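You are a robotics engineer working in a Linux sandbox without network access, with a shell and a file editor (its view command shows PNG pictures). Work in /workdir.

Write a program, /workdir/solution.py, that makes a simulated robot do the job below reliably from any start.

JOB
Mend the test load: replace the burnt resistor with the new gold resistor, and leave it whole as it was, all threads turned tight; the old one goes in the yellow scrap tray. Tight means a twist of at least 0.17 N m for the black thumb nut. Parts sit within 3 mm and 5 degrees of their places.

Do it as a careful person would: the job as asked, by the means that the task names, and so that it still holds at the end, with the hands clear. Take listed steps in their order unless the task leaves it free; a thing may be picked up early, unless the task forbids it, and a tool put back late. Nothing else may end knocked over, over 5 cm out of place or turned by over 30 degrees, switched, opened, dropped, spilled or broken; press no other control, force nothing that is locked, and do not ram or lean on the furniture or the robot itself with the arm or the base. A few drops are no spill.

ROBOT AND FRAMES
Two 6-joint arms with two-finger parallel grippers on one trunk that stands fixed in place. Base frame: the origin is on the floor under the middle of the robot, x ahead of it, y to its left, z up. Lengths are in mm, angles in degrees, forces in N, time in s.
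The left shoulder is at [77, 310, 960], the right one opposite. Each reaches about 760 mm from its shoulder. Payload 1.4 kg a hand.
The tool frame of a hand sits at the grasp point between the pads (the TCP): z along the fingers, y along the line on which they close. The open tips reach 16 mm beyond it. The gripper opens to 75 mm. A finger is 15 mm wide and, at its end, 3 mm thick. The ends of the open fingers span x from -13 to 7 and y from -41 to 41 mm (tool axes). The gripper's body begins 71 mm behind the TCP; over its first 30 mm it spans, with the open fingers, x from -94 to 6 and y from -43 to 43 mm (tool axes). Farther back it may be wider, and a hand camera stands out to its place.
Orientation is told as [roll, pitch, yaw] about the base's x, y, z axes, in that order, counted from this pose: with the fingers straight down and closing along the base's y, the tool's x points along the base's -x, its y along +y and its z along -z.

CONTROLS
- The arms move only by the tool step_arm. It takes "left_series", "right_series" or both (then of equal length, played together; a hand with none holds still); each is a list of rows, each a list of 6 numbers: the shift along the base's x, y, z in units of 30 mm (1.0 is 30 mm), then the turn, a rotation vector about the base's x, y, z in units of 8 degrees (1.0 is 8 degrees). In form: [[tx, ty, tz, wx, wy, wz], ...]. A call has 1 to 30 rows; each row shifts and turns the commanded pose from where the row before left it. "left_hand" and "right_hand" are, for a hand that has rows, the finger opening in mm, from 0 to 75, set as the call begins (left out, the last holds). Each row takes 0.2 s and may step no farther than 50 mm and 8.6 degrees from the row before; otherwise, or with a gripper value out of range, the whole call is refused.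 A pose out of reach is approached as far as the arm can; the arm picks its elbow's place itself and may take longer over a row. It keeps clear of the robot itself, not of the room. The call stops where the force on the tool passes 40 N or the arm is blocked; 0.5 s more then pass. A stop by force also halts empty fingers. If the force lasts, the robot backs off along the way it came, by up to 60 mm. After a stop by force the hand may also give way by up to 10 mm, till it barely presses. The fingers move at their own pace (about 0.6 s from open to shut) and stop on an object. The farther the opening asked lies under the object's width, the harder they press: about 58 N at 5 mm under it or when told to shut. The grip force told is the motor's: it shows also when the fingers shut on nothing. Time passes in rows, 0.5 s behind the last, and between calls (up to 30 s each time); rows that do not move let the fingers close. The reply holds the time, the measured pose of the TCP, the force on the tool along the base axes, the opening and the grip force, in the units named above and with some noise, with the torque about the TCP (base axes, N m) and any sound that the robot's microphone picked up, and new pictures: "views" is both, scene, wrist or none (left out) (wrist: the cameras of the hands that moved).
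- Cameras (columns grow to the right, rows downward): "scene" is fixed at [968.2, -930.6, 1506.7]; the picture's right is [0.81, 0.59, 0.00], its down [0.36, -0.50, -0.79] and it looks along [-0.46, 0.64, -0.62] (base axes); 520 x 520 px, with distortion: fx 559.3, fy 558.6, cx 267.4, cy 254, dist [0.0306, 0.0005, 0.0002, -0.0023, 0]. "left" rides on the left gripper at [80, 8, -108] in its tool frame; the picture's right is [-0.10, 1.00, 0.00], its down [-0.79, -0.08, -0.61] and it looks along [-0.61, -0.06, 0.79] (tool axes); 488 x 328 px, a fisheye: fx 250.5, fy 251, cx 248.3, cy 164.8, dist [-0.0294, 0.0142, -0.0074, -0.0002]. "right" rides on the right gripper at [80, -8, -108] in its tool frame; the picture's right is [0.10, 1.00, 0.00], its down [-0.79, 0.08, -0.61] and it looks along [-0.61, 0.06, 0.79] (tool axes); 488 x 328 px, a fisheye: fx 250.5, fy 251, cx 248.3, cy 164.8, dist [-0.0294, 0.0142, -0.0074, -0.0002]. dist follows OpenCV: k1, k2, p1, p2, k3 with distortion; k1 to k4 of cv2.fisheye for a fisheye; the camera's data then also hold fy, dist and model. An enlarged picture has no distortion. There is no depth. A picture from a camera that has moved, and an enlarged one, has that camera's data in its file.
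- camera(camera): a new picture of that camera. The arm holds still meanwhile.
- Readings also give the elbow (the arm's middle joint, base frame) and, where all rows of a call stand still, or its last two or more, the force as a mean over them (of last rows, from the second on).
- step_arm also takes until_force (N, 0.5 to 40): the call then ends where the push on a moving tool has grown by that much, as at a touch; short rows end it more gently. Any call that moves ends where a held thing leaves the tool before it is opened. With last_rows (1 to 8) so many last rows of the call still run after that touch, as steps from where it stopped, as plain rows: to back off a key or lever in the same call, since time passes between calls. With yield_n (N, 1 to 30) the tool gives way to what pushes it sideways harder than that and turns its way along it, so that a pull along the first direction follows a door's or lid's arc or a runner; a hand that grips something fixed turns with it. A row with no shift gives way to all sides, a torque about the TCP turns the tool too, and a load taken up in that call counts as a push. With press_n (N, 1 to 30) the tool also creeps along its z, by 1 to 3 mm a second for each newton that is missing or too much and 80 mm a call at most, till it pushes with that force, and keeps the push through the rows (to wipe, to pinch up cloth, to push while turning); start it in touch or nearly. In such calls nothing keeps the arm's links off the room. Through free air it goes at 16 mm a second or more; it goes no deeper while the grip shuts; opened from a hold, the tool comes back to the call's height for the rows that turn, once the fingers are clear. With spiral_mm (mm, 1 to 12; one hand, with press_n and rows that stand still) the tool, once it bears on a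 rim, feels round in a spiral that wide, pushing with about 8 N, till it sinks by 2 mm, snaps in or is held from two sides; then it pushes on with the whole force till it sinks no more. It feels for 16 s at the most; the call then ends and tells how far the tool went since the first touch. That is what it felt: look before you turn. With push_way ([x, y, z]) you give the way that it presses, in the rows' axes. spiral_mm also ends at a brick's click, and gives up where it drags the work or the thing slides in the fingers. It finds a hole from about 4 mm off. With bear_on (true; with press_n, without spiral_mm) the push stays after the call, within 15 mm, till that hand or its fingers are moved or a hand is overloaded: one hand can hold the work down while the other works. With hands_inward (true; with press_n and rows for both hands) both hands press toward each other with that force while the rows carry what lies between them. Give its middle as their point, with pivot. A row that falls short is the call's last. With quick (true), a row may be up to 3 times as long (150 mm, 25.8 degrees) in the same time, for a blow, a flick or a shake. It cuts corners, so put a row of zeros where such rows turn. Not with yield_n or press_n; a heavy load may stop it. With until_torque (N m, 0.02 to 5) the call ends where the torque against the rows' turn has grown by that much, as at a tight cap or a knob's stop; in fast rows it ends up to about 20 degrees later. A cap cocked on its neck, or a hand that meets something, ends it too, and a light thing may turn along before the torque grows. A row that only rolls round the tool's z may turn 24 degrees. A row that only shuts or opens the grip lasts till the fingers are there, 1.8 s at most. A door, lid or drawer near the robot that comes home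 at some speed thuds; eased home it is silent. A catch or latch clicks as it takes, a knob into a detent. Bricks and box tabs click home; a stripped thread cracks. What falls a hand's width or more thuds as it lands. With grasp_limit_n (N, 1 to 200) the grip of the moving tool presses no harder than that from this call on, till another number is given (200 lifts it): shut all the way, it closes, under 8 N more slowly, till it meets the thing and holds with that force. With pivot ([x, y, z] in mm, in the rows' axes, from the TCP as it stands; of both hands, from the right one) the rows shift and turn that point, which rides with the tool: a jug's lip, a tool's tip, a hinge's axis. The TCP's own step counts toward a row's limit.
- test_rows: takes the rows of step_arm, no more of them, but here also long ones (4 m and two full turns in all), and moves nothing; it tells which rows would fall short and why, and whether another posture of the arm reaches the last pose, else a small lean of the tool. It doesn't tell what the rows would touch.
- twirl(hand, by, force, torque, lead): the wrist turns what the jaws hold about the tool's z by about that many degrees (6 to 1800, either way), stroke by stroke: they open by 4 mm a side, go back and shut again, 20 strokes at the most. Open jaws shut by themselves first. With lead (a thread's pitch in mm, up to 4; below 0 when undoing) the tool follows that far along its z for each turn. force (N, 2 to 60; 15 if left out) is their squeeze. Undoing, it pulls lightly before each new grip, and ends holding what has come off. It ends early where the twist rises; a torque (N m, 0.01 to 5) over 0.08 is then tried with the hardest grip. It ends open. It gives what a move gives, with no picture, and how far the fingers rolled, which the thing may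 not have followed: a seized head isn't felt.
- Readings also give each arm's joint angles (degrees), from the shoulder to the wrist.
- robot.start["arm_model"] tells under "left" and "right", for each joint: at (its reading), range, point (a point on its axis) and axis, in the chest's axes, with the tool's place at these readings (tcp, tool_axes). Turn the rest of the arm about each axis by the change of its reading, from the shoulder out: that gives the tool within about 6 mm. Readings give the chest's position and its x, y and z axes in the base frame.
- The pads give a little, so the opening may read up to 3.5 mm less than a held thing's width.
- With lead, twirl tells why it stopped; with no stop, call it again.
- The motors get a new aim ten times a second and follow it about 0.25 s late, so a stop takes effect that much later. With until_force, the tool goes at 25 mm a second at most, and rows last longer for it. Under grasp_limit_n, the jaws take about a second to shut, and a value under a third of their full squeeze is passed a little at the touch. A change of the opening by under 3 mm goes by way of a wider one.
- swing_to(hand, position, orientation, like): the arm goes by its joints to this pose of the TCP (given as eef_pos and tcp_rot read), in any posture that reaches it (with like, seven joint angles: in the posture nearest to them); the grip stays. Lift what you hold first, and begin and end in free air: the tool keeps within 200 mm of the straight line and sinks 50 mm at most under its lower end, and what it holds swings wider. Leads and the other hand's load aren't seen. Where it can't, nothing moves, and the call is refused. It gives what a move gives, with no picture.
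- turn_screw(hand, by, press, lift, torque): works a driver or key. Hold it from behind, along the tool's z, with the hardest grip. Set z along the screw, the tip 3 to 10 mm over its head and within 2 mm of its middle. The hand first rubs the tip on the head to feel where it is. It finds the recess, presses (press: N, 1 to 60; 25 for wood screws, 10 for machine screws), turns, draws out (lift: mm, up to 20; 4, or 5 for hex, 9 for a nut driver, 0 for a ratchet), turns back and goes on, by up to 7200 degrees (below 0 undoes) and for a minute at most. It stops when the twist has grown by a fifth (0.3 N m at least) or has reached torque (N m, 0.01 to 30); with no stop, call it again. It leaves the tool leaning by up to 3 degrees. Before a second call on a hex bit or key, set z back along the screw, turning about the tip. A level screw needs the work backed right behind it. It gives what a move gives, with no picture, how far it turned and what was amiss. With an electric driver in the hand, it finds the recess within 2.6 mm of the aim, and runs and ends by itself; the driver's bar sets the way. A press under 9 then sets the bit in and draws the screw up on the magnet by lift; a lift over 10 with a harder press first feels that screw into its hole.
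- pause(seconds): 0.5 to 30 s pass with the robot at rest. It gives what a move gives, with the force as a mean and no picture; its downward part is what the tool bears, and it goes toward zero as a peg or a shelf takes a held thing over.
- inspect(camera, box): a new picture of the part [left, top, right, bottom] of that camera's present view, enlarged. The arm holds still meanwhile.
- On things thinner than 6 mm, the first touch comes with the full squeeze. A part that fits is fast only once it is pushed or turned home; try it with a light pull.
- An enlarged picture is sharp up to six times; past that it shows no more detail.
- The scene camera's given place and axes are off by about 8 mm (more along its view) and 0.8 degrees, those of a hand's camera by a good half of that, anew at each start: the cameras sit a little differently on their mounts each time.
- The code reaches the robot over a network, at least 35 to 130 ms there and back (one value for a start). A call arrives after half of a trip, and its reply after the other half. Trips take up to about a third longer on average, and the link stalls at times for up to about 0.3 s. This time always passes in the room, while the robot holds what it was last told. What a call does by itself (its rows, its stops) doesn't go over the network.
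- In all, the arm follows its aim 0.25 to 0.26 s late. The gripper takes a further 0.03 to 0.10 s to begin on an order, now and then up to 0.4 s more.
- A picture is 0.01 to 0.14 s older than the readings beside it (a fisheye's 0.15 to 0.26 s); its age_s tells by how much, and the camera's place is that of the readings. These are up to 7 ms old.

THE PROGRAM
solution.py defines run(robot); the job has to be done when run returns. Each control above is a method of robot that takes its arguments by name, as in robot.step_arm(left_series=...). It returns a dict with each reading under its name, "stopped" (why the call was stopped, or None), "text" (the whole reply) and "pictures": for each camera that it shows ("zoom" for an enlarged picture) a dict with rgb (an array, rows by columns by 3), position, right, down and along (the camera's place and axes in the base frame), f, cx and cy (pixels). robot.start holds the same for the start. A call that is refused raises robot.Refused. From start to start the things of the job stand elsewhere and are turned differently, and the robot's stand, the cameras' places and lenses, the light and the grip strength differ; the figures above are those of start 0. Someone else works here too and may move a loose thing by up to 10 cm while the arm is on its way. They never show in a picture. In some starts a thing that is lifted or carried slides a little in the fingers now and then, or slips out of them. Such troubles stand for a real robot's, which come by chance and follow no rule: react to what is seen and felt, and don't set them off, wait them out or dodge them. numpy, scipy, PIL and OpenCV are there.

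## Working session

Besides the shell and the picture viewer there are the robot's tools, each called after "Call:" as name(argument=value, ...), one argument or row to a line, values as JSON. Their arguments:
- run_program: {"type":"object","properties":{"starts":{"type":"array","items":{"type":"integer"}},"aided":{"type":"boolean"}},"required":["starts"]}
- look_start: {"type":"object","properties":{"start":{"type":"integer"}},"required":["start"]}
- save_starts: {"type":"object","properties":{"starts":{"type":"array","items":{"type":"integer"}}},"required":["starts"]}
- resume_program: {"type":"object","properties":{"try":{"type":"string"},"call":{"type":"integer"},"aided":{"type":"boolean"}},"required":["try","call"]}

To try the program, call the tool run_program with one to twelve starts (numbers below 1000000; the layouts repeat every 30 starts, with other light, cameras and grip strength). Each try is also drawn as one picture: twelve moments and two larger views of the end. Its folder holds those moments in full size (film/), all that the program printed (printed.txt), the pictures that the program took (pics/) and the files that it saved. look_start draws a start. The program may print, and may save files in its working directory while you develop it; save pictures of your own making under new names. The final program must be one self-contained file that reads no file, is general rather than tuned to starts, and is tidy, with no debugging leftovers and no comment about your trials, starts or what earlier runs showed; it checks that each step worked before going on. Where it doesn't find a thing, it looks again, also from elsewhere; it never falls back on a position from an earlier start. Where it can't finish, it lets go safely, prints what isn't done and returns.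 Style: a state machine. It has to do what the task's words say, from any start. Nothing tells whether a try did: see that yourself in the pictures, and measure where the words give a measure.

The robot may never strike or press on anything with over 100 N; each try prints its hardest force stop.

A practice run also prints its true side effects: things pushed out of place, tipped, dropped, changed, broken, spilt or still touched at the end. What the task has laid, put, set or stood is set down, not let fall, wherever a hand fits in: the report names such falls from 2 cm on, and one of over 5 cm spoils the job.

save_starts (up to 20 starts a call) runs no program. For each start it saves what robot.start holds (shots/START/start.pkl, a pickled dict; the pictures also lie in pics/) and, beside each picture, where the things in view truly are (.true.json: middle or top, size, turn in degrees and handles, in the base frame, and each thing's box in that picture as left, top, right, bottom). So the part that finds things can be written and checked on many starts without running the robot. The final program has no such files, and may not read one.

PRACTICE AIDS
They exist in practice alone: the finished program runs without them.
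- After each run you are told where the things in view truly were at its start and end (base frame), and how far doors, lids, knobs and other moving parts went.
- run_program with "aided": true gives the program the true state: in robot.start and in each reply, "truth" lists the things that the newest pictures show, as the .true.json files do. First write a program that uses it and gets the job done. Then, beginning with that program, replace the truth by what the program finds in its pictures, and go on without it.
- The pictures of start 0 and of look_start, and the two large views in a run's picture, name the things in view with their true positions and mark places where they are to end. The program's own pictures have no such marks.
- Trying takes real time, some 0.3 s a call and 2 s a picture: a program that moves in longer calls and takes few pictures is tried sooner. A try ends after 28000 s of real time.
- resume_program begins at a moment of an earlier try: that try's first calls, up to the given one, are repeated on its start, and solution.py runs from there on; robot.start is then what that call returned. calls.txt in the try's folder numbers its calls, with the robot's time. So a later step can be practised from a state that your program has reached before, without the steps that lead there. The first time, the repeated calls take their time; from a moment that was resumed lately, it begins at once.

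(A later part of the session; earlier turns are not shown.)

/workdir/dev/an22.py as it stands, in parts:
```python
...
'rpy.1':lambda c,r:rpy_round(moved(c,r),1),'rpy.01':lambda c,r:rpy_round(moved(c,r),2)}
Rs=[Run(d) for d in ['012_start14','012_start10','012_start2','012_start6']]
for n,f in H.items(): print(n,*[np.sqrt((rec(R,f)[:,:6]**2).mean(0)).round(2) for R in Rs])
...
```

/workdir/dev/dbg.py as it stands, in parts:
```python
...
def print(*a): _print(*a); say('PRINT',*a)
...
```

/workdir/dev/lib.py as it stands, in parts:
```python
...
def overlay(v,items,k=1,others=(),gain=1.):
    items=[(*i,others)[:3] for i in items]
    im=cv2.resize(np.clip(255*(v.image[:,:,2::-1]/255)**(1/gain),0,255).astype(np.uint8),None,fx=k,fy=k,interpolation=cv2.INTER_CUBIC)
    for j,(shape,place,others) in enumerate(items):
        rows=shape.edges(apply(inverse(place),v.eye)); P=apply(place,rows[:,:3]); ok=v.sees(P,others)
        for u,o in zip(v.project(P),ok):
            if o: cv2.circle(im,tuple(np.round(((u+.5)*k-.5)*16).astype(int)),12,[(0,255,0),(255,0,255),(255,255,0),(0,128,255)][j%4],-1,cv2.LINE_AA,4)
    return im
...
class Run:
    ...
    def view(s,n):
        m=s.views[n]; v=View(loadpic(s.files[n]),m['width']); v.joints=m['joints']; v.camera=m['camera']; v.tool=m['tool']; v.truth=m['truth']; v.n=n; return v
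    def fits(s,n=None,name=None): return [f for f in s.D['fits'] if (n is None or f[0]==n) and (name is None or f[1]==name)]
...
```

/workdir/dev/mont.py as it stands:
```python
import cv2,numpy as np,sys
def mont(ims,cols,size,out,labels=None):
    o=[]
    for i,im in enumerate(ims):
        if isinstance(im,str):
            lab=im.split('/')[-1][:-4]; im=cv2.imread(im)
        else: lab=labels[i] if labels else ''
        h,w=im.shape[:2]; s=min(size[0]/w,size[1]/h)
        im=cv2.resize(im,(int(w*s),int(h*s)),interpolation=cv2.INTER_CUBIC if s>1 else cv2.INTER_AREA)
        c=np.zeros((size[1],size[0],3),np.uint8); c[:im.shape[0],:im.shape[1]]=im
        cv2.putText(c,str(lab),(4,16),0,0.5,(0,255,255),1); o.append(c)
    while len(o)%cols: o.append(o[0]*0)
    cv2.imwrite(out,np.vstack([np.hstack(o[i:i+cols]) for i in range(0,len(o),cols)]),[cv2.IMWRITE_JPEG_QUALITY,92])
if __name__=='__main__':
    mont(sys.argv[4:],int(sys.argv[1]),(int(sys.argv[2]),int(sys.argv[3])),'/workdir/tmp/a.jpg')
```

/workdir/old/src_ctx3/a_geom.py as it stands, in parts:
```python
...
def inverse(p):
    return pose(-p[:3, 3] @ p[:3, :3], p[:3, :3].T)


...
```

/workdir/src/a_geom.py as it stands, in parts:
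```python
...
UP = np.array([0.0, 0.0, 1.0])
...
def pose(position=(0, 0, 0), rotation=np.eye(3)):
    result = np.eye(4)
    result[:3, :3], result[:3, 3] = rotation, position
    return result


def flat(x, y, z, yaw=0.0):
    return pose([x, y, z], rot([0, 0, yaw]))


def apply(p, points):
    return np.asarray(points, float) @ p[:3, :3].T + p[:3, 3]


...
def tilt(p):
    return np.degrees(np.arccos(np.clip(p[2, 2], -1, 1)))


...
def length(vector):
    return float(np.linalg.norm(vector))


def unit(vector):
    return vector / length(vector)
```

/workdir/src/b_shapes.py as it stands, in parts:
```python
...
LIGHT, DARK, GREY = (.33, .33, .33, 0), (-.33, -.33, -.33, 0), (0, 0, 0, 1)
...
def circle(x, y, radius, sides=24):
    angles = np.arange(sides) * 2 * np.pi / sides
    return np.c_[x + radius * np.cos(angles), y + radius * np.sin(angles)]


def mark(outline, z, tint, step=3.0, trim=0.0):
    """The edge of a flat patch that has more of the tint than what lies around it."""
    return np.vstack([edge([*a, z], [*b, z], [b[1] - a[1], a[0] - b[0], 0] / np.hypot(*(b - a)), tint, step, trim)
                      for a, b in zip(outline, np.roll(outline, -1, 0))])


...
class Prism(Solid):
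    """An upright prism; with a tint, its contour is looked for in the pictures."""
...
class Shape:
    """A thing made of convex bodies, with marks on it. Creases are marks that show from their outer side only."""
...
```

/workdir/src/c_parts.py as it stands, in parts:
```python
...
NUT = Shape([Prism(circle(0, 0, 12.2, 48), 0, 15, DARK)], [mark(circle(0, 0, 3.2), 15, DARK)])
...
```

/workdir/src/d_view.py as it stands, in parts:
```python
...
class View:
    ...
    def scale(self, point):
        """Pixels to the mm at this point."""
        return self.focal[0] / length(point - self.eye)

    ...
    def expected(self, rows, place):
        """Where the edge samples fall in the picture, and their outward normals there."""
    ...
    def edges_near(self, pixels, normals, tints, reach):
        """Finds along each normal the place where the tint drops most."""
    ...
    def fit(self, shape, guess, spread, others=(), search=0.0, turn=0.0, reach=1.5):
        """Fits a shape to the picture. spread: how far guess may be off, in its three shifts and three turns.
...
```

View /workdir/tmp/a.jpg

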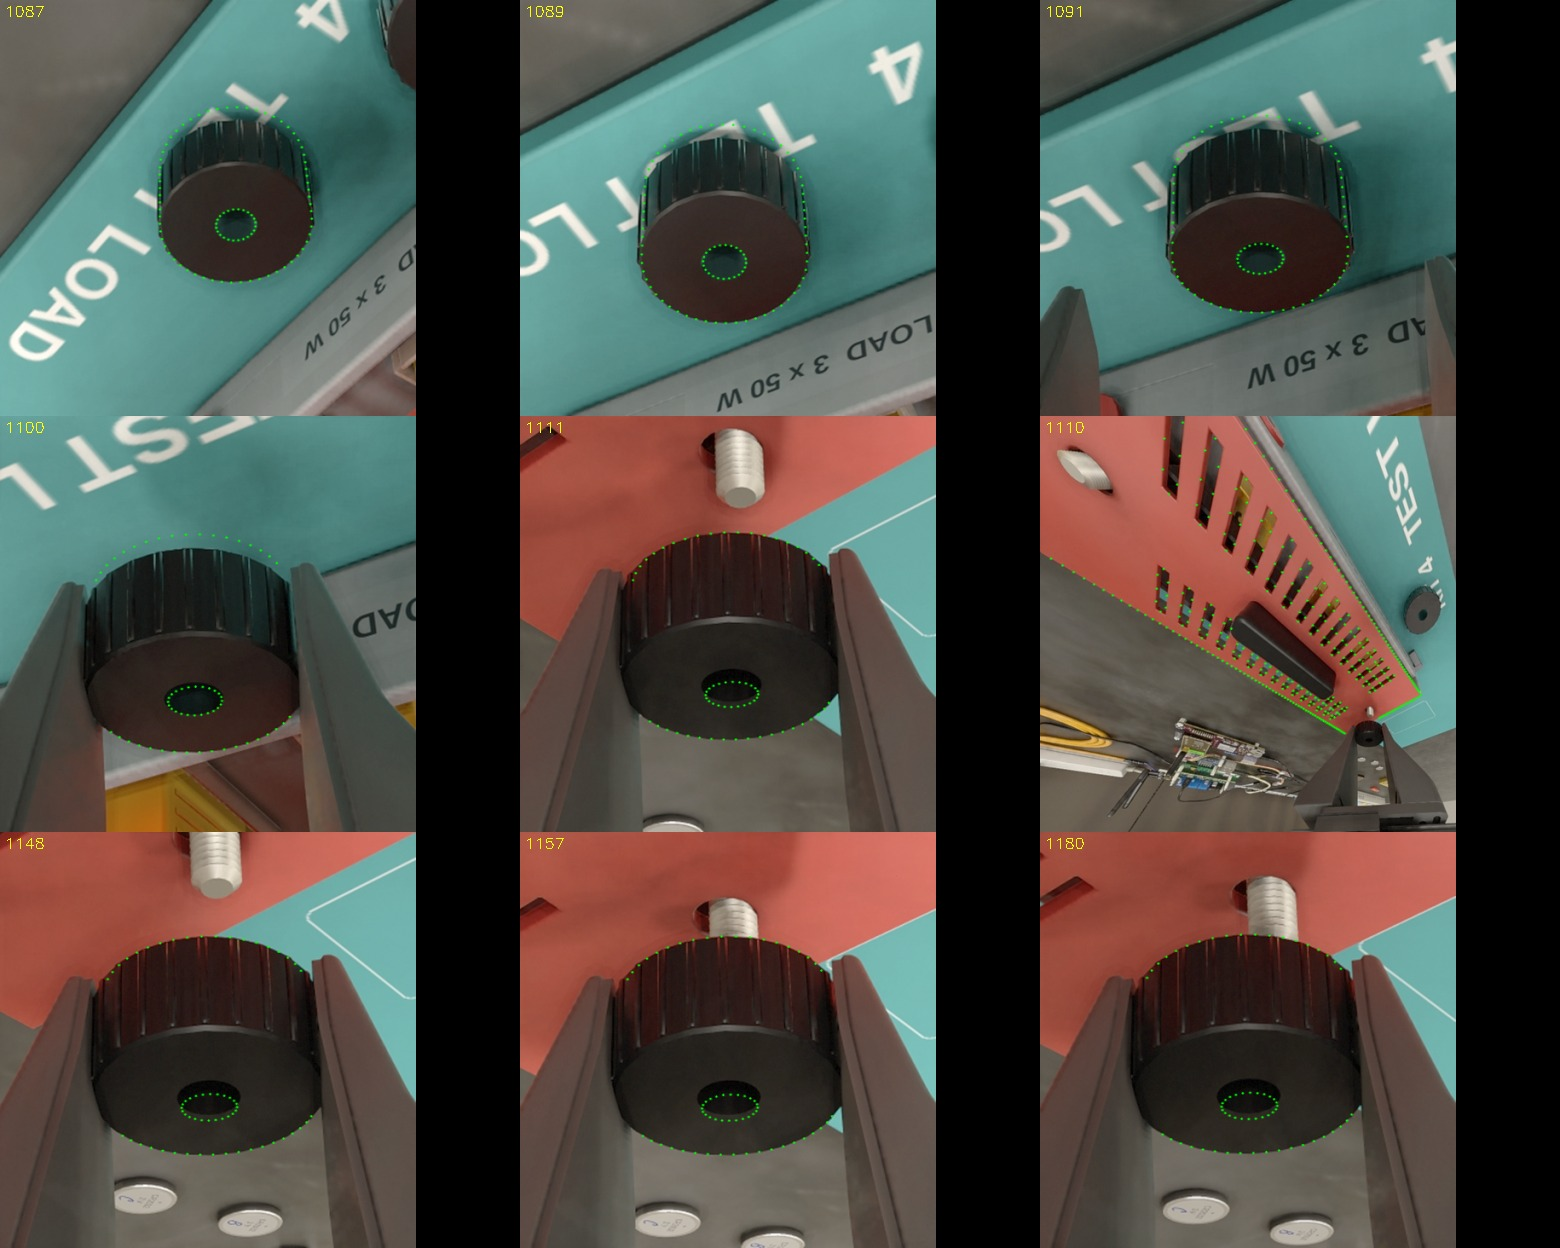

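```bash
cd /workdir && cat dev/pf.py; grep -h -B1 "fit NUT" runs/012_start{14,10,6}/log.txt | grep -A1 "fit COVER" | cut -c1-150; sed -n '/STATE unscrew/,/STATE carry/p' runs/012_start14/log.txt | head -70 | cut -c1-180
```

```text
# generic shape-parameter fit
import sys; sys.path.insert(0,'/workdir/dev')
from lib import *
def sym(a,b,out,tint,step=3,trim=0,mx=(1,-1),my=(1,-1)):
    return np.vstack([edge(np.multiply(a,m),np.multiply(b,m),np.multiply(out,m),tint,step,trim) for m in [(i,j,1) for i in mx for j in my]])
def parfit(V,groups,solids,p,fixed,spread,its=4,first=3,keep=lambda name,rows,eye:np.ones(len(rows),bool)):
    for it in range(its):
        data=[]
        for e in V:
            v,oth,T,T0=e; G=groups(p); S=Shape(solids(p),list(G.values()))
            f=v.fit(S,T,spread,oth,search=first if it==0 else 0,reach=1.5); e[2]=T=f.pose
            rows=np.vstack(list(G.values())); gid=np.concatenate([[i]*len(g) for i,g in enumerate(G.values())]); eye=apply(inverse(T),v.eye)
            ok=~S.hides(eye,rows[:,:3],-.15)&v.sees(apply(T,rows[:,:3]),oth)&np.concatenate([keep(k,g,eye) for k,g in G.items()])
            px,nr=v.expected(rows,T); q,g=v.edges_near(px,nr,rows[:,9:],max(2,(1.2 if it<2 else .7)*v.scale(T[:3,3]))); data.append((ok&g,q,nr,gid,ok))
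            if it==its-1: print(v.n,difference(T0,T),round(f.support,2),f.count)
        keys=[k for k in p if k not in fixed]; x0=np.array([p[k] for k in keys],float); n=len(keys)
        def res(x):
            pp=dict(p,**dict(zip(keys,x))); rows=np.vstack(list(groups(pp).values())); o=[]
            for i,((v,b,T,T0),(ok,q,nr,gid,_)) in enumerate(zip(V,data)):
                TT=moved(T,x[n+6*i:][:6]); o.append((((v.project(apply(TT,rows[:,:3]))-q)*nr).sum(1)/v.scale(T[:3,3]))[ok])
            return np.concatenate(o)
        x=np.r_[x0,np.zeros(6*len(V))]; pr=np.r_[np.full(n,.5),np.tile(1/np.square(spread),len(V))]
        for k in range(2):
            e=res(x); Jm=np.stack([res(x+.02*u)-e for u in np.eye(len(x))],1)/.02; w=1/(1+(e/.25)**2)**2/.04
            x=x-np.linalg.solve(Jm.T@(Jm*w[:,None])+np.diag(pr),Jm.T@(w*e))
        p=dict(p,**dict(zip(keys,x[:n].round(2).tolist())))
        for i,e_ in enumerate(V): e_[2]=moved(e_[2],x[n+6*i:][:6])
    print(p); e=res(x); gid=np.concatenate([d[3][d[0]] for d in data]); tot=np.concatenate([d[3][d[4]] for d in data])
    for i,k in enumerate(groups(p)):
        if (gid==i).any(): print(k,(abs(e[gid==i])<.25).sum(),(gid==i).sum(),(tot==i).sum(),np.percentile(abs(e[gid==i]),[50,80]))
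    return p
def seg(a,b,out,tint,n):
    a,b=np.array(a,float),np.array(b,float); return edge(a,b,out,tint,length(b-a)/n)
def symn(a,b,out,tint,n,mx=(1,-1),my=(1,-1)):
    return np.vstack([seg(np.multiply(a,m),np.multiply(b,m),np.multiply(out,m),tint,n) for m in [(i,j,1) for i in mx for j in my]])
[20 23.6]   fit COVER [ 0.08 -1.12 51.45] [-0.06 -0.21 -0.12] d [ 0.08 -1.12 -0.55] sup 0.99 354
[21 23.6]   fit NUT [-1.3  72.86 56.74] [ 0.1  -0.04  0.05] d [-1.3   0.86  1.74] sup 0.83 79
--
[33 46.5]   fit COVER [ 0.27  0.07 51.83] [-0.27  0.18 -0.02] d [ 0.27  0.07 -0.17] sup 0.92 314
[34 46.5]   fit NUT [ 0.61 73.77 56.23] [ 0.14  0.05 -0.43] d [0.61 1.77 1.38] sup 0.71 71
--
[91 176.7]   fit COVER [-0.16  0.33 52.54] [-0.02 -0.04  0.32] d [-0.16  0.33  0.54] sup 0.99 404
[92 176.7]   fit NUT [ -0.61 -71.08  56.15] [ 0.32 -0.13  1.9 ] d [-0.61  0.92  1.15] sup 0.7 70
--
[104 200.8]   fit COVER [ 0.95  1.03 51.65] [-0.35  0.02 -0.23] d [ 0.95  1.03 -0.35] sup 0.86 335
[105 200.8]   fit NUT [  0.76 -72.    55.66] [0.28 0.07 0.62] d [ 0.76 -0.    0.75] sup 0.69 68
--
[20 24.6]   fit COVER [-0.73 -0.72 51.67] [ 0.1  -0.52 -0.09] d [-0.73 -0.72 -0.33] sup 0.9 326
[21 24.6]   fit NUT [-1.69 72.92 57.3 ] [-0.09  0.05 -0.37] d [-1.69  0.92  2.3 ] sup 0.79 75
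--
[33 48.2]   fit COVER [ 1.11  0.1  52.22] [-0.19  0.14 -0.05] d [1.11 0.1  0.22] sup 0.88 293
[34 48.2]   fit NUT [-0.1  72.44 55.29] [-0.24 -0.07 -1.06] d [-0.1   0.44  0.55] sup 0.82 76
--
[93 183.7]   fit COVER [ 0.48 -0.9  52.13] [0.01 0.13 0.66] d [ 0.48 -0.9   0.13] sup 0.95 391
[94 183.7]   fit NUT [ -1.07 -70.93  56.67] [ 0.51 -0.13 -1.65] d [-1.07  1.07  1.67] sup 0.78 74
--
[106 208.7]   fit COVER [ 0.17 -0.08 51.08] [-0.57 -0.4  -0.38] d [ 0.17 -0.08 -0.92] sup 0.86 306
[107 208.7]   fit NUT [  0.61 -72.04  55.62] [-0.08  0.17  0.49] d [ 0.61 -0.04  0.87] sup 0.67 68
--
[20 24.3]   fit COVER [-0.27 -1.22 51.78] [-0.02 -0.13 -0.14] d [-0.27 -1.22 -0.22] sup 0.98 373
[21 24.3]   fit NUT [-0.47 71.81 55.24] [-0.43 -0.15 -7.08] d [-0.47 -0.19  0.24] sup 0.74 71
--
[33 46.5]   fit COVER [ 0.69  0.96 52.52] [-0.17  0.02  0.06] d [0.69 0.96 0.52] sup 0.93 252
[34 46.5]   fit NUT [-0.24 72.66 55.16] [-0.1  -0.   -2.34] d [-0.24  0.66  0.47] sup 0.83 76
--
[92 181.3]   fit COVER [ 1.99 -0.41 52.38] [0.1  0.07 1.14] d [ 1.99 -0.41  0.38] sup 0.99 403
[93 181.3]   fit NUT [ -1.2  -71.22  56.39] [ 0.31  0.14 -2.09] d [-1.2   0.78  1.39] sup 0.72 74
--
[105 201.4]   fit COVER [ 0.72  1.49 51.85] [-0.36  0.36  0.16] d [ 0.72  1.49 -0.15] sup 0.94 353
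[106 201.4]   fit NUT [ -0.1  -71.62  55.27] [ 0.06 -0.26 -2.16] d [-0.1   0.38  0.48] sup 0.86 80
[23 25.7] STATE unscrew | take off the left thumb nut tries 0.25
[24 30.9]    travel.go at [ 0.2 73.  96.9] [-111.   20.   -0.] err [0.2 1.  0.1 0.1 0.2 0.3] F [-4.6  0.9 -1.4] M [-0.03 -0.01  0.02] w 43.7 0.0
[25 30.9]   fit COVER [-2.16 -0.15 51.71] [0.18 0.21 0.24] d [-2.16 -0.15 -0.29] sup 0.95 380
[26 32.2]    measure.go at [-2.  71.8 70.5] [-111.   20.   -0.] err [-1.9 -0.3 -1.2  0.3 -0.  -0.2] F [-0.2  0.1  2.5] M [ 0.    0.03 -0.01] w 43.7 0.1
[27 32.2]   fit COVER [-0.25 -1.17 51.64] [ 0.07 -0.06 -0.14] d [-0.25 -1.17 -0.36] sup 0.9 312
[28 36.0]    measure.go at [ 0.4 72.  71.8] [-21.  20.   0.] err [ 0.4 -0.   0.   0.2 -0.1  0.1] F [-1.1  1.6 -1.1] M [ 0.01  0.01 -0.08] w 43.7 0.0
[29 36.0]   fit COVER [ 2.8   0.09 52.38] [ 0.16 -0.53  0.04] d [2.8  0.09 0.38] sup 0.96 299
[30 39.9]    measure.go at [ 0.5 72.4 72.3] [69. 20.  0.] err [ 0.5  0.4  0.5 -0.1  0.1  0.1] F [-2.9  1.9 -1.2] M [ 0.02 -0.01 -0.01] w 43.7 0.1
[31 39.9]   fit COVER [-1.47  1.52 51.55] [0.23 0.19 0.13] d [-1.47  1.52 -0.45] sup 0.9 336
[32 46.5]    measure.go at [ 0.2 71.5 71.9] [-111.   20.   -0.] err [ 0.3  0.8  0.6 -0.3  0.1  0.1] F [-3.1  0.4 -0.3] M [-0.03 -0.03  0.02] w 43.7 0.1
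[33 46.5]   fit COVER [ 0.27  0.07 51.83] [-0.27  0.18 -0.02] d [ 0.27  0.07 -0.17] sup 0.92 314
[34 46.5]   fit NUT [ 0.61 73.77 56.23] [ 0.14  0.05 -0.43] d [0.61 1.77 1.38] sup 0.71 71
[35 48.2]    unscrew.go at [-1.2 69.9 64.6] [-111.   20.   -0.] err [-0.8 -0.8 -1.3  0.   0.1 -0.1] F [-1.8  0.4  3.5] M [-0.05  0.01 -0.04] w 43.5 0.1
[36 52.2]    unscrew.stroke at [-1.1 73.4 65.9] [69. 20.  1.] err [-0.7  1.4 -1.   0.4  0.4  0.1] F [-1.2  2.6 -8.2] M [ 0.02 -0.06 -0.02] w 22.3 35.9
[37 55.2]    unscrew.back at [-0.  70.6 66.4] [-111.   20.   -0.] err [ 0.4 -0.   0.1 -0.1  0.1  0.2] F [-4.6  0.8 -1.4] M [-0.02 -0.01  0.03] w 40.7 0.0
[38 55.2]   fit COVER [-0.35  0.19 52.67] [ 0.02 -0.05 -0.52] d [-0.35  0.19  0.67] sup 0.92 313
[39 56.2]    unscrew at [ 1.3 73.8 67.8] [-111.   20.    0.] err [ 1.2  1.7  1.4  0.3 -0.2  0.2] F [ 3.  -1.6  0.3] M [-0.04  0.06 -0.01] w 40.7 0.1
[40 60.8]    unscrew.stroke at [-1.9 70.8 67.6] [69. 20.  0.] err [-1.  -1.   0.9 -0.4  0.4 -0.4] F [-3.1  1.7  2.9] M [ 0.07  0.14 -0.05] w 22.8 15.8
[41 63.8]    unscrew.back at [ 0.3 72.4 67.2] [-111.   20.   -0.] err [ 0.3  0.4  0.2 -0.1  0.2  0.1] F [-4.2  1.  -1.3] M [-0.03  0.    0.05] w 39.7 0.0
[42 68.4]    unscrew.stroke at [-1.7 71.7 67.5] [68. 20.  1.] err [-0.8 -0.2  0.3  0.   0.6 -0.6] F [-3.2  2.5 -1. ] M [-0.05  0.13 -0.06] w 22.8 16.0
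[43 71.6]    unscrew.back at [ 0.6 71.9 67.7] [-111.   20.   -0.] err [ 0.6 -0.1  0.3 -0.1  0.3  0.2] F [-4.2  0.5 -0.3] M [ 0.02 -0.03  0.05] w 39.7 0.3
[44 76.2]    unscrew.stroke at [-1.3 71.7 68. ] [69. 20.  1.] err [-0.4 -0.2  0.3  0.2  0.5 -0.2] F [-3.9  2.8 -1.3] M [-0.1   0.03 -0.09] w 22.9 16.6
[45 79.2]    unscrew.back at [ 1.1 71.9 68.3] [-111.   20.    0.] err [ 1.1 -0.1  0.3 -0.3  0.1  0.1] F [-3.7  1.  -1.1] M [-0.01 -0.04  0.06] w 39.8 0.2
[46 83.8]    unscrew.stroke at [-1.3 72.3 68.5] [69. 20.  0.] err [-0.4  0.3  0.3  0.1  0.4 -0.3] F [-2.   0.6 -1.4] M [-0.04  0.11 -0.07] w 22.7 17.0
[47 86.8]    unscrew.back at [ 0.9 72.  68.7] [-111.   20.   -0.] err [ 0.9  0.   0.2 -0.2  0.2  0.1] F [-5.   0.5 -0.3] M [ 0.02 -0.03  0.02] w 39.8 0.1
[48 86.8]   fit COVER [-1.28 -0.43 51.5 ] [-0.03  0.24 -0.75] d [-1.28 -0.43 -0.5 ] sup 0.91 307
[49 87.9]    unscrew at [-2.  72.6 67.7] [-111.   20.   -1.] err [-1.9  0.6 -0.8  0.2  0.4 -0.1] F [ 1.7 -0.2 -0.1] M [0.   0.01 0.03] w 39.8 0.0
[50 92.9]    unscrew.stroke at [-1.5 71.7 67.5] [69. 20.  1.] err [-0.9 -0.6 -1.8 -0.2  0.6 -0.2] F [-2.5  2.7 -6.1] M [-0.1   0.06 -0.04] w 22.8 17.0
[51 95.9]    unscrew.back at [ 1.3 71.6 69.7] [-111.   20.   -0.] err [ 1.3 -0.4  0.8 -0.   0.   0.1] F [-3.5  1.  -1.7] M [ 0.03 -0.04  0.08] w 39.6 0.1
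[52 100.5]    unscrew.stroke at [-1.5 71.8 69.6] [69. 20.  0.] err [-1.  -0.5 -0.2  0.1  0.4 -0.3] F [-1.5  2.4 -2.5] M [-0.07  0.12 -0.06] w 22.5 16.7
[53 103.5]    unscrew.back at [ 1.5 72.  70.1] [-111.   20.   -0.] err [ 1.6  0.1  0.7 -0.3  0.3 -0. ] F [-4.1  0.7  0.4] M [-0.01 -0.05  0.03] w 39.8 0.0
[54 108.2]    unscrew.stroke at [-1.  72.2 69.5] [68. 20.  1.] err [-0.5 -0.1 -0.8  0.   0.6 -0.3] F [-4.   2.9 -1.1] M [-0.14  0.06 -0.06] w 22.8 16.5
[55 111.2]    unscrew.back at [ 0.7 71.7 70.5] [-111.   20.    0.] err [ 0.7 -0.3  0.6 -0.1 -0.1  0.3] F [-4.3  0.8 -1.2] M [ 0.   -0.01  0.  ] w 39.9 0.1
[56 115.9]    unscrew.stroke at [-1.1 72.4 70.5] [69. 20.  0.] err [-0.6 -0.  -0.3  0.2  0.4 -0. ] F [ 3.9 -0.6  1.3] M [-0.06  0.03 -0.05] w 22.6 15.7
[57 119.0]    unscrew.back at [ 1.3 71.8 70.5] [-111.   20.   -0.] err [ 1.3 -0.2  0.  -0.1  0.2 -0. ] F [-3.9  0.5 -0.9] M [0.08 0.01 0.04] w 39.9 0.1
[58 119.0]   fit COVER [ 2.27  0.57 51.91] [0.06 0.08 1.01] d [ 2.27  0.57 -0.09] sup 0.92 310
[59 120.0]    unscrew at [ 0.9 72.7 69. ] [-111.   20.    0.] err [ 0.9  0.6 -1.4  0.3 -0.2  0.3] F [ 2.7  0.1 -0.4] M [-0.01  0.   -0.07] w 39.9 0.0
[60 124.6]    unscrew.stroke at [-2.8 70.4 70.2] [69. 20.  1.] err [-1.2 -1.4 -1.  -0.3  0.7 -0.2] F [-4.7  2.8 -4.3] M [-0.16 -0.2  -0.06] w 22.9 16.2
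[61 127.6]    unscrew.back at [ 1.2 70.9 71.4] [-111.   20.   -0.] err [ 1.2 -1.1  0.5  0.1  0.   0. ] F [-3.   1.1 -0.3] M [-0.02 -0.01  0.03] w 39.7 0.0
[62 132.6]    unscrew.stroke at [-2.1 71.5 71.4] [69. 20.  0.] err [-0.6 -0.3 -0.4  0.1  0.4 -0.2] F [-2.7  1.8 -0.8] M [-0.08  0.14 -0.05] w 22.8 15.9
[63 135.8]    unscrew.back at [ 0.8 71.9 71.9] [-111.   20.   -0.] err [ 0.8 -0.   0.5 -0.2  0.2 -0.1] F [-1.  -0.1 -0.9] M [-0.04  0.02  0.05] w 40.1 0.0
[64 140.4]    unscrew.stroke at [-1.6 72.  72.3] [69. 20.  0.] err [-0.1  0.2 -0.   0.   0.3 -0.1] F [ 0.8  0.6 -0.2] M [ 0.    0.05 -0.05] w 22.8 16.8
[65 143.4]    unscrew.back at [ 1.  71.9 72.1] [-111.   20.   -0.] err [ 1.  -0.1  0.1 -0.   0.1  0.1] F [-0.1 -1.1 -0.2] M [ 0.   -0.02  0.03] w 39.8 0.1
[66 148.0]    unscrew.stroke at [-1.4 72.1 72.9] [69. 20.  0.] err [ 0.1  0.3  0.6  0.3  0.3 -0.1] F [-2.4  2.8 -0.2] M [-0.05  0.   -0.03] w 22.8 17.2
[67 149.0]    unscrew.feel at [-0.5 71.9 75.5] [69. 20.  0.] err [ 0.9 -0.3  1.  -0.1 -0.  -0. ] F [-1.9  1.4 -0.7] M [0.03 0.02 0.01] w 22.8 17.4
[68 150.0]    unscrew.feel at [-1.8 71.5 75.7] [69. 20.  1.] err [-0.4 -0.6 -0.4  0.1  0.  -0.2] F [ 3.1 -1.4 -0.8] M [-0.04  0.01 -0.02] w 22.8 16.9
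[69 151.0]    unscrew.feel at [-0.7 71.5 78.6] [69. 20.  0.] err [ 0.7 -0.5  0.9 -0.4  0.1 -0.1] F [-0.9 -2.2 -0.5] M [0.   0.03 0.02] w 22.8 17.3
[70 152.0]    unscrew.feel at [-2.9 72.5 78.3] [69. 20.  1.] err [-1.4  0.4 -1.  -0.1  0.3 -0.2] F [ 1.9 -0.5 -0.4] M [-0.01 -0.04  0.02] w 22.8 17.0
[71 153.0]    unscrew.feel at [-0.8 71.5 82.2] [69. 20.  1.] err [ 0.6 -0.6  1.3 -0.2  0.2 -0.2] F [-1.7  0.7 -1.2] M [ 0.    0.   -0.02] w 22.8 17.1
[72 154.8]    shut at [-1.4 71.5 82.5] [69. 20.  0.] err  F [ 2.7 -0.8 -0.4] M [-0.06  0.02  0.  ] w 22.3 38.7
[73 156.2]    unscrew.go at [-0.3 71.9 94.8] [69. 20.  0.] err [ 1.2  0.4  0.4 -0.  -0.1  0.1] F [ 0.1 -0.2 -2.2] M [-0.01 -0.04  0.03] w 22.3 38.5
[73 156.2] STATE carry | take off the left thumb nut tries 0.25
[94 179.3] STATE unscrew | take off the right thumb nut tries 0.25
[95 185.2]    travel.go at [ -0.5 -73.8  98.4] [-135.   20.   -0.] err [-0.5 -1.8  1.6 -0.1  0.1 -0.1] F [-3.   2.7  0. ] M [ 0.   -0.05  0.01] w 44.5 0.0
[96 185.2]   fit COVER [-1.63 -0.83 51.4 ] [-0.05 -0.74 -0.15] d [-1.63 -0.83 -0.6 ] sup 0.9 370
[97 186.4]    measure.go at [  0.9 -71.9  70.2] [-135.   20.    0.] err [ 0.9  0.  -1.7  0.2 -0.2 -0.2] F [ 0.6 -0.4  1.8] M [0.03 0.   0.01] w 44.5 0.0
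[98 186.4]   fit COVER [ 0.22 -0.43 51.88] [ 0.1   0.34 -0.21] d [ 0.22 -0.43 -0.12] sup 0.88 328
[99 190.3]    measure.go at [ -0.  -71.7  71.6] [-45.  20.   0.] err [-0.1  0.3 -0.3 -0.  -0.4  0. ] F [ 2.9 -2.2 -0.4] M [ 0.03  0.02 -0.03] w 44.5 0.0
[100 190.3]   fit COVER [ 0.29  0.15 52.54] [-0.02 -0.01  0.09] d [0.29 0.15 0.54] sup 0.98 359
[101 194.1]    measure.go at [  0.6 -72.   73.6] [45. 20. -0.] err [ 0.6  0.   1.7  0.1 -0.2 -0.3] F [-1.9  3.6 -1.1] M [-0.05 -0.03 -0.03] w 44.5 0.0
[102 194.1]   fit COVER [-0.11 -0.06 51.87] [ 0.33 -0.15  0.11] d [-0.11 -0.06 -0.13] sup 0.92 315
[103 200.8]    measure.go at [ -0.3 -71.8  72.3] [-135.   20.    0.] err [ 0.   0.4  0.5 -0.  -0.1  0.5] F [ 0.4 -0.1  0.8] M [0.06 0.03 0.02] w 44.5 0.0
[104 200.8]   fit COVER [ 0.95  1.03 51.65] [-0.35  0.02 -0.23] d [ 0.95  1.03 -0.35] sup 0.86 335
[105 200.8]   fit NUT [  0.76 -72.    55.66] [0.28 0.07 0.62] d [ 0.76 -0.    0.75] sup 0.69 68
[106 202.3]    unscrew.go at [ -0.7 -73.1  64.7] [-135.   20.   -0.] err [ 0.4  0.1 -1.3  0.1 -0.1 -0.1] F [ 1.8 -2.8  2.6] M [0.05 0.05 0.05] w 44.5 0.1
[107 206.3]    unscrew.stroke at [ -0.5 -71.8  65.7] [45. 20.  0.] err [ 0.   1.  -0.9  0.5 -0.1  0.1] F [-1.3  4.8 -6.3] M [-0.04  0.19 -0.05] w 23.8 36.3
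[108 209.4]    unscrew.back at [ -1.4 -73.3  67.7] [-135.   20.   -0.] err [-0.3 -0.1  1.1  0.   0.3 -0.1] F [ 1.7 -1.7  0.9] M [0.01 0.02 0.05] w 39.9 0.1
[109 209.4]   fit COVER [-0.63  0.31 51.61] [ 0.04  0.1  -0.17] d [-0.63  0.31 -0.39] sup 0.89 318
[110 210.6]    unscrew at [  1.1 -71.6  66.8] [-135.   20.    0.] err [ 1.1  0.4  0.2  0.  -0.  -0.1] F [ 3.9 -3.9 -0.1] M [-0.01 -0.01  0.03] w 39.9 0.1
[111 215.0]    unscrew.stroke at [ -1.2 -73.2  67.3] [45. 20.  0.] err [-1.4 -0.  -0.2  0.1  0.5 -0.1] F [-3.6  5.  -2.3] M [-0.2  -0.07 -0.04] w 24.3 12.9
```

```bash
cd /workdir && cat > dev/an25.py <<'E'
from lib import *
ims=[]
for d,ns in (('012_start14',(21,34,105)),('012_start10',(34,107,94)),('012_start6',(34,106,93))):
    R=Run(d)
    for n in ns:
        v=R.view(n); T=flat(0,72 if n<60 else -72,55)
        ims.append(overlay(v,[(NUT,T)],2,gain=1.8))
mont(ims,3,(520,520),'tmp/a.jpg')
E
python dev/an25.py
```

```text
(no output)
```

View /workdir/tmp/a.jpg

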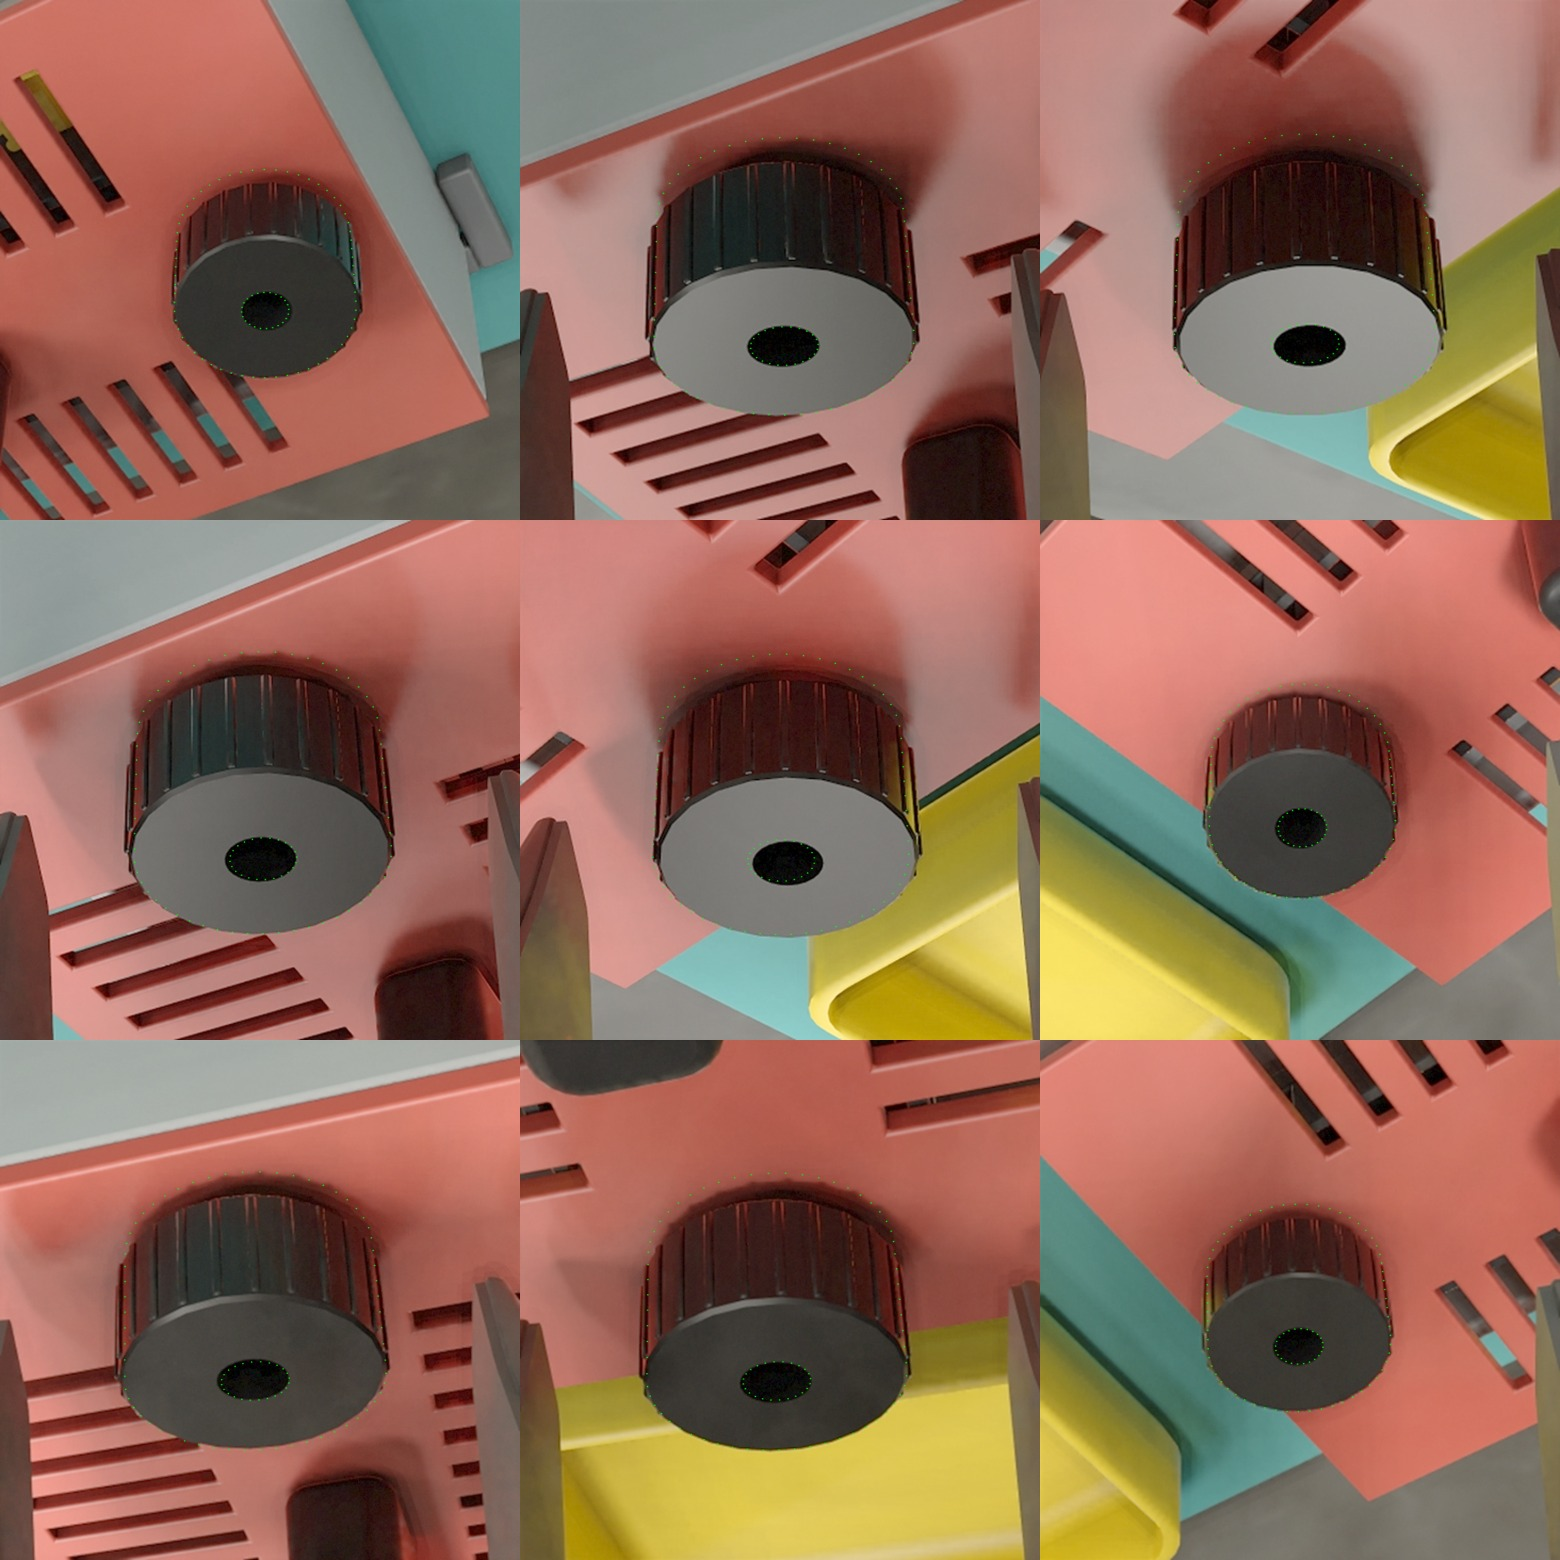

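```bash
cd /workdir && cat > dev/an26.py <<'E'
from lib import *
V=[]
for d in ('012_start14','012_start10','012_start6','012_start2'):
    R=Run(d); first=[f for f in R.D['fits'] if f[1]=='NUT' and f[0]<130 and abs(f[2][2,3]-55)<2.5 and abs(f[2][0,3])<3]
    for f in first: V.append((R.view(f[0]),flat(0,72*np.sign(f[2][1,3]),55)))
print(len(V))
def ring(r,z,tint,flip=False):
    o=circle(0,0,r,72); return mark(o[::-1] if flip else o,z,tint,3)
def measure(v,T,rows,win):
    px,nr=v.expected(rows,T); q,g=v.edges_near(px,nr,rows[:,9:],win*v.scale(T[:3,3])); return ((q-px)*nr).sum(1)/v.scale(T[:3,3]),g
for v,T in V:
    eye=apply(inverse(T),v.eye); a=lambda rows:np.degrees(np.abs(np.angle((rows[:,0]+1j*rows[:,1])/(eye[0]+1j*eye[1]))))
    out=[]
    for rows,bands,win in ((ring(12.1,3,DARK),((0,25),(25,50),(50,70)),1),(ring(11.6,15,DARK),((155,180),(130,155),(110,130)),1),(ring(11.5,15,LIGHT),((0,25),(25,50),(50,70)),1),(ring(3.2,15,DARK),((0,45),(45,135),(135,180)),.7)):
        e,g=measure(v,T,rows,win); A=a(rows)
        out.append(np.array([np.median(e[g&(A>=lo)&(A<hi)]) if (g&(A>=lo)&(A<hi)).any() else np.nan for lo,hi in bands]))
    print(v.n,round(np.degrees(np.arctan2(np.hypot(*eye[:2]),eye[2]))),*out)
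E
python dev/an26.py 2>&1 | grep -v Warn
```

```text
16
21 38 [0.07 0.   0.02] [0.47 0.54 0.78] [1.   0.95 0.83] [0.05 0.16 0.25]
34 51 [0.24 0.25 0.37] [0.32 0.33 0.44] [0.44 0.48 0.61] [0.1  0.14 0.14]
92 39 [0.85 0.04 0.12] [0.43 0.47 0.53] [0.95 0.94 0.49] [0.04 0.19 0.27]
105 50 [0.3  0.32 0.1 ] [0.52 0.42 0.42] [0.21 0.25 0.38] [-0.15  0.1   0.35]
21 36 [0.21 0.07 0.08] [0.49 0.63 0.78] [ nan 1.   0.96] [0.12 0.19 0.21]
34 47 [0.36 0.15 0.2 ] [0.35 0.3  0.45] [0.42 0.48 0.55] [0.09 0.15 0.18]
94 37 [0.73 0.64 0.3 ] [0.43 0.48 0.57] [1.02 0.35 0.33] [0.07 0.16 0.22]
107 47 [0.75 0.54 0.49] [0.64 0.66 0.37] [ 0.2   0.24 -0.13] [-0.22 -0.36  0.37]
21 39 [0.24 0.37 0.2 ] [0.28 0.35 0.44] [ nan  nan 0.65] [0.25 0.18 0.08]
34 51 [0.01 0.64 0.5 ] [0.12 0.11 0.24] [0.5  0.53 0.67] [ 0.26  0.12 -0.05]
93 40 [0.15 0.29 0.14] [0.35 0.44 0.5 ] [1.05 0.99 0.4 ] [0.12 0.16 0.17]
106 51 [-0.37  0.4   0.25] [0.35 0.37 0.44] [0.89 0.23 0.39] [-0.03  0.15  0.24]
22 37 [ 0.74 -0.07 -0.05] [0.53 0.56 0.56] [0.97 0.85 0.84] [-0.02  0.14  0.27]
35 47 [0.34 0.48 0.31] [0.35 0.41 0.57] [0.49 0.55 0.67] [0.09 0.19 0.17]
95 42 [ 0.64 -0.16 -0.18] [0.88 0.83 0.79] [0.51 0.31 0.16] [-0.43  0.1   0.7 ]
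108 54 [-0.61 -0.42 -0.13] [0.62 0.61 0.63] [-0.04  0.13  0.23] [-0.31  0.11  0.49]
```

```bash
cd /workdir && cat > dev/an27.py <<'E'
from lib import *
def nut(r,lo,hole): return Shape([Prism(circle(0,0,r,48),lo,15,DARK),Prism(circle(0,0,7),0,3)],[mark(circle(0,0,hole),15,DARK)])
Rs=[Run(d) for d in ('012_start14','012_start10','012_start6','012_start2')]
def truthpose(R,n,near):
    T=R.views[n]['truth']; c=[t for t in T if t['name']=='test load case']
    if not c: return None
    c=np.array(c[0]['centre'])*[1,1,0]+[0,0,807.5]; return min((np.array(t['centre'])-c for t in T if 'nut' in t['name']),key=lambda p:length(p-near))
V=[]
for R in Rs:
    V+=[('seat',R.view(f[0]),flat(0,72*np.sign(f[2][1,3]),55)) for f in R.D['fits'] if f[1]=='NUT' and f[0]<130 and abs(f[2][2,3]-55)<2.5 and abs(f[2][0,3])<3]
R=Rs[3]; H=[f for f in R.D['fits'] if f[1]=='NUT' and f[0]>1105 and f[0]<1800 and R.fits(f[0]-1,'COVER')]
for f in H[::12]:
    p=truthpose(R,f[0],f[3][:3,3]); V.append(('held',R.view(f[0]),pose(p,f[3][:3,:3])))
for par in ((12.2,3,3.35),(12.25,2.8,3.35),(12.3,3,3.4)):
    S=nut(*par); out={'seat':[],'held':[]}
    for k,v,T in V:
        f=v.fit(S,T,[5,5,3.5,3,3,5],(),3); ray=unit(T[:3,3]+[0,0,7.5]-v.eye); d=apply(f.pose,7.5*UP)-apply(T,7.5*UP)
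        out[k].append([d@ray,*(d-(d@ray)*ray),f.support,f.count,tilt(f.pose)])
    for k,o in out.items(): o=np.array(o); print(par,k,len(o),o.mean(0),o.std(0)); print('   ',o[:,0].round(1))
E
python dev/an27.py
```

```text
(12.2, 3, 3.35) seat 16 [-2.89  0.01  0.04 -0.06  0.78 71.31  1.26] [2.49 0.2  0.22 0.18 0.07 3.77 0.78]
    [-1.4 -1.9 -0.7 -2.8 -1.6 -5.8 -6.9 -5.3 -0.9 -3.1 -1.1 -0.8 -7.5 -6.3  0.2 -0.4]
(12.2, 3, 3.35) held 10 [-0.3  -1.04  0.74 -0.11  0.92 59.    3.59] [0.35 0.49 0.17 0.51 0.03 0.77 1.14]
    [-0.6 -0.7 -0.1  0.3  0.2 -0.4 -0.7 -0.5 -0.3 -0.1]
(12.25, 2.8, 3.35) seat 16 [-2.08  0.06  0.04 -0.05  0.78 71.56  1.17] [2.77 0.21 0.2  0.19 0.06 4.18 0.69]
    [ 0.3 -2.7  0.  -6.9 -0.5 -6.2 -5.4 -5.3 -1.  -3.6  0.7 -0.6  0.3 -4.7  2.1  0.1]
(12.25, 2.8, 3.35) held 10 [ 0.82 -1.03  0.79 -0.05  0.93 58.7   3.54] [0.39 0.5  0.17 0.51 0.01 0.78 1.13]
    [0.4 0.4 1.1 1.4 1.4 0.7 0.4 0.6 0.6 1.2]
(12.3, 3, 3.4) seat 16 [-1.46  0.03  0.02 -0.03  0.79 72.19  1.28] [2.35 0.2  0.22 0.19 0.06 3.69 0.7 ]
    [-0.1 -0.9  0.9 -1.9  0.1 -6.  -5.4 -3.9  0.3 -3.1 -1.   1.  -0.1 -5.   1.1  0.5]
(12.3, 3, 3.4) held 10 [ 0.32 -1.04  0.75 -0.1   0.93 58.7   3.53] [0.35 0.5  0.17 0.51 0.01 0.78 1.06]
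    [-0.  -0.1  0.5  0.9  0.9  0.2 -0.1  0.2  0.3  0.4]
```

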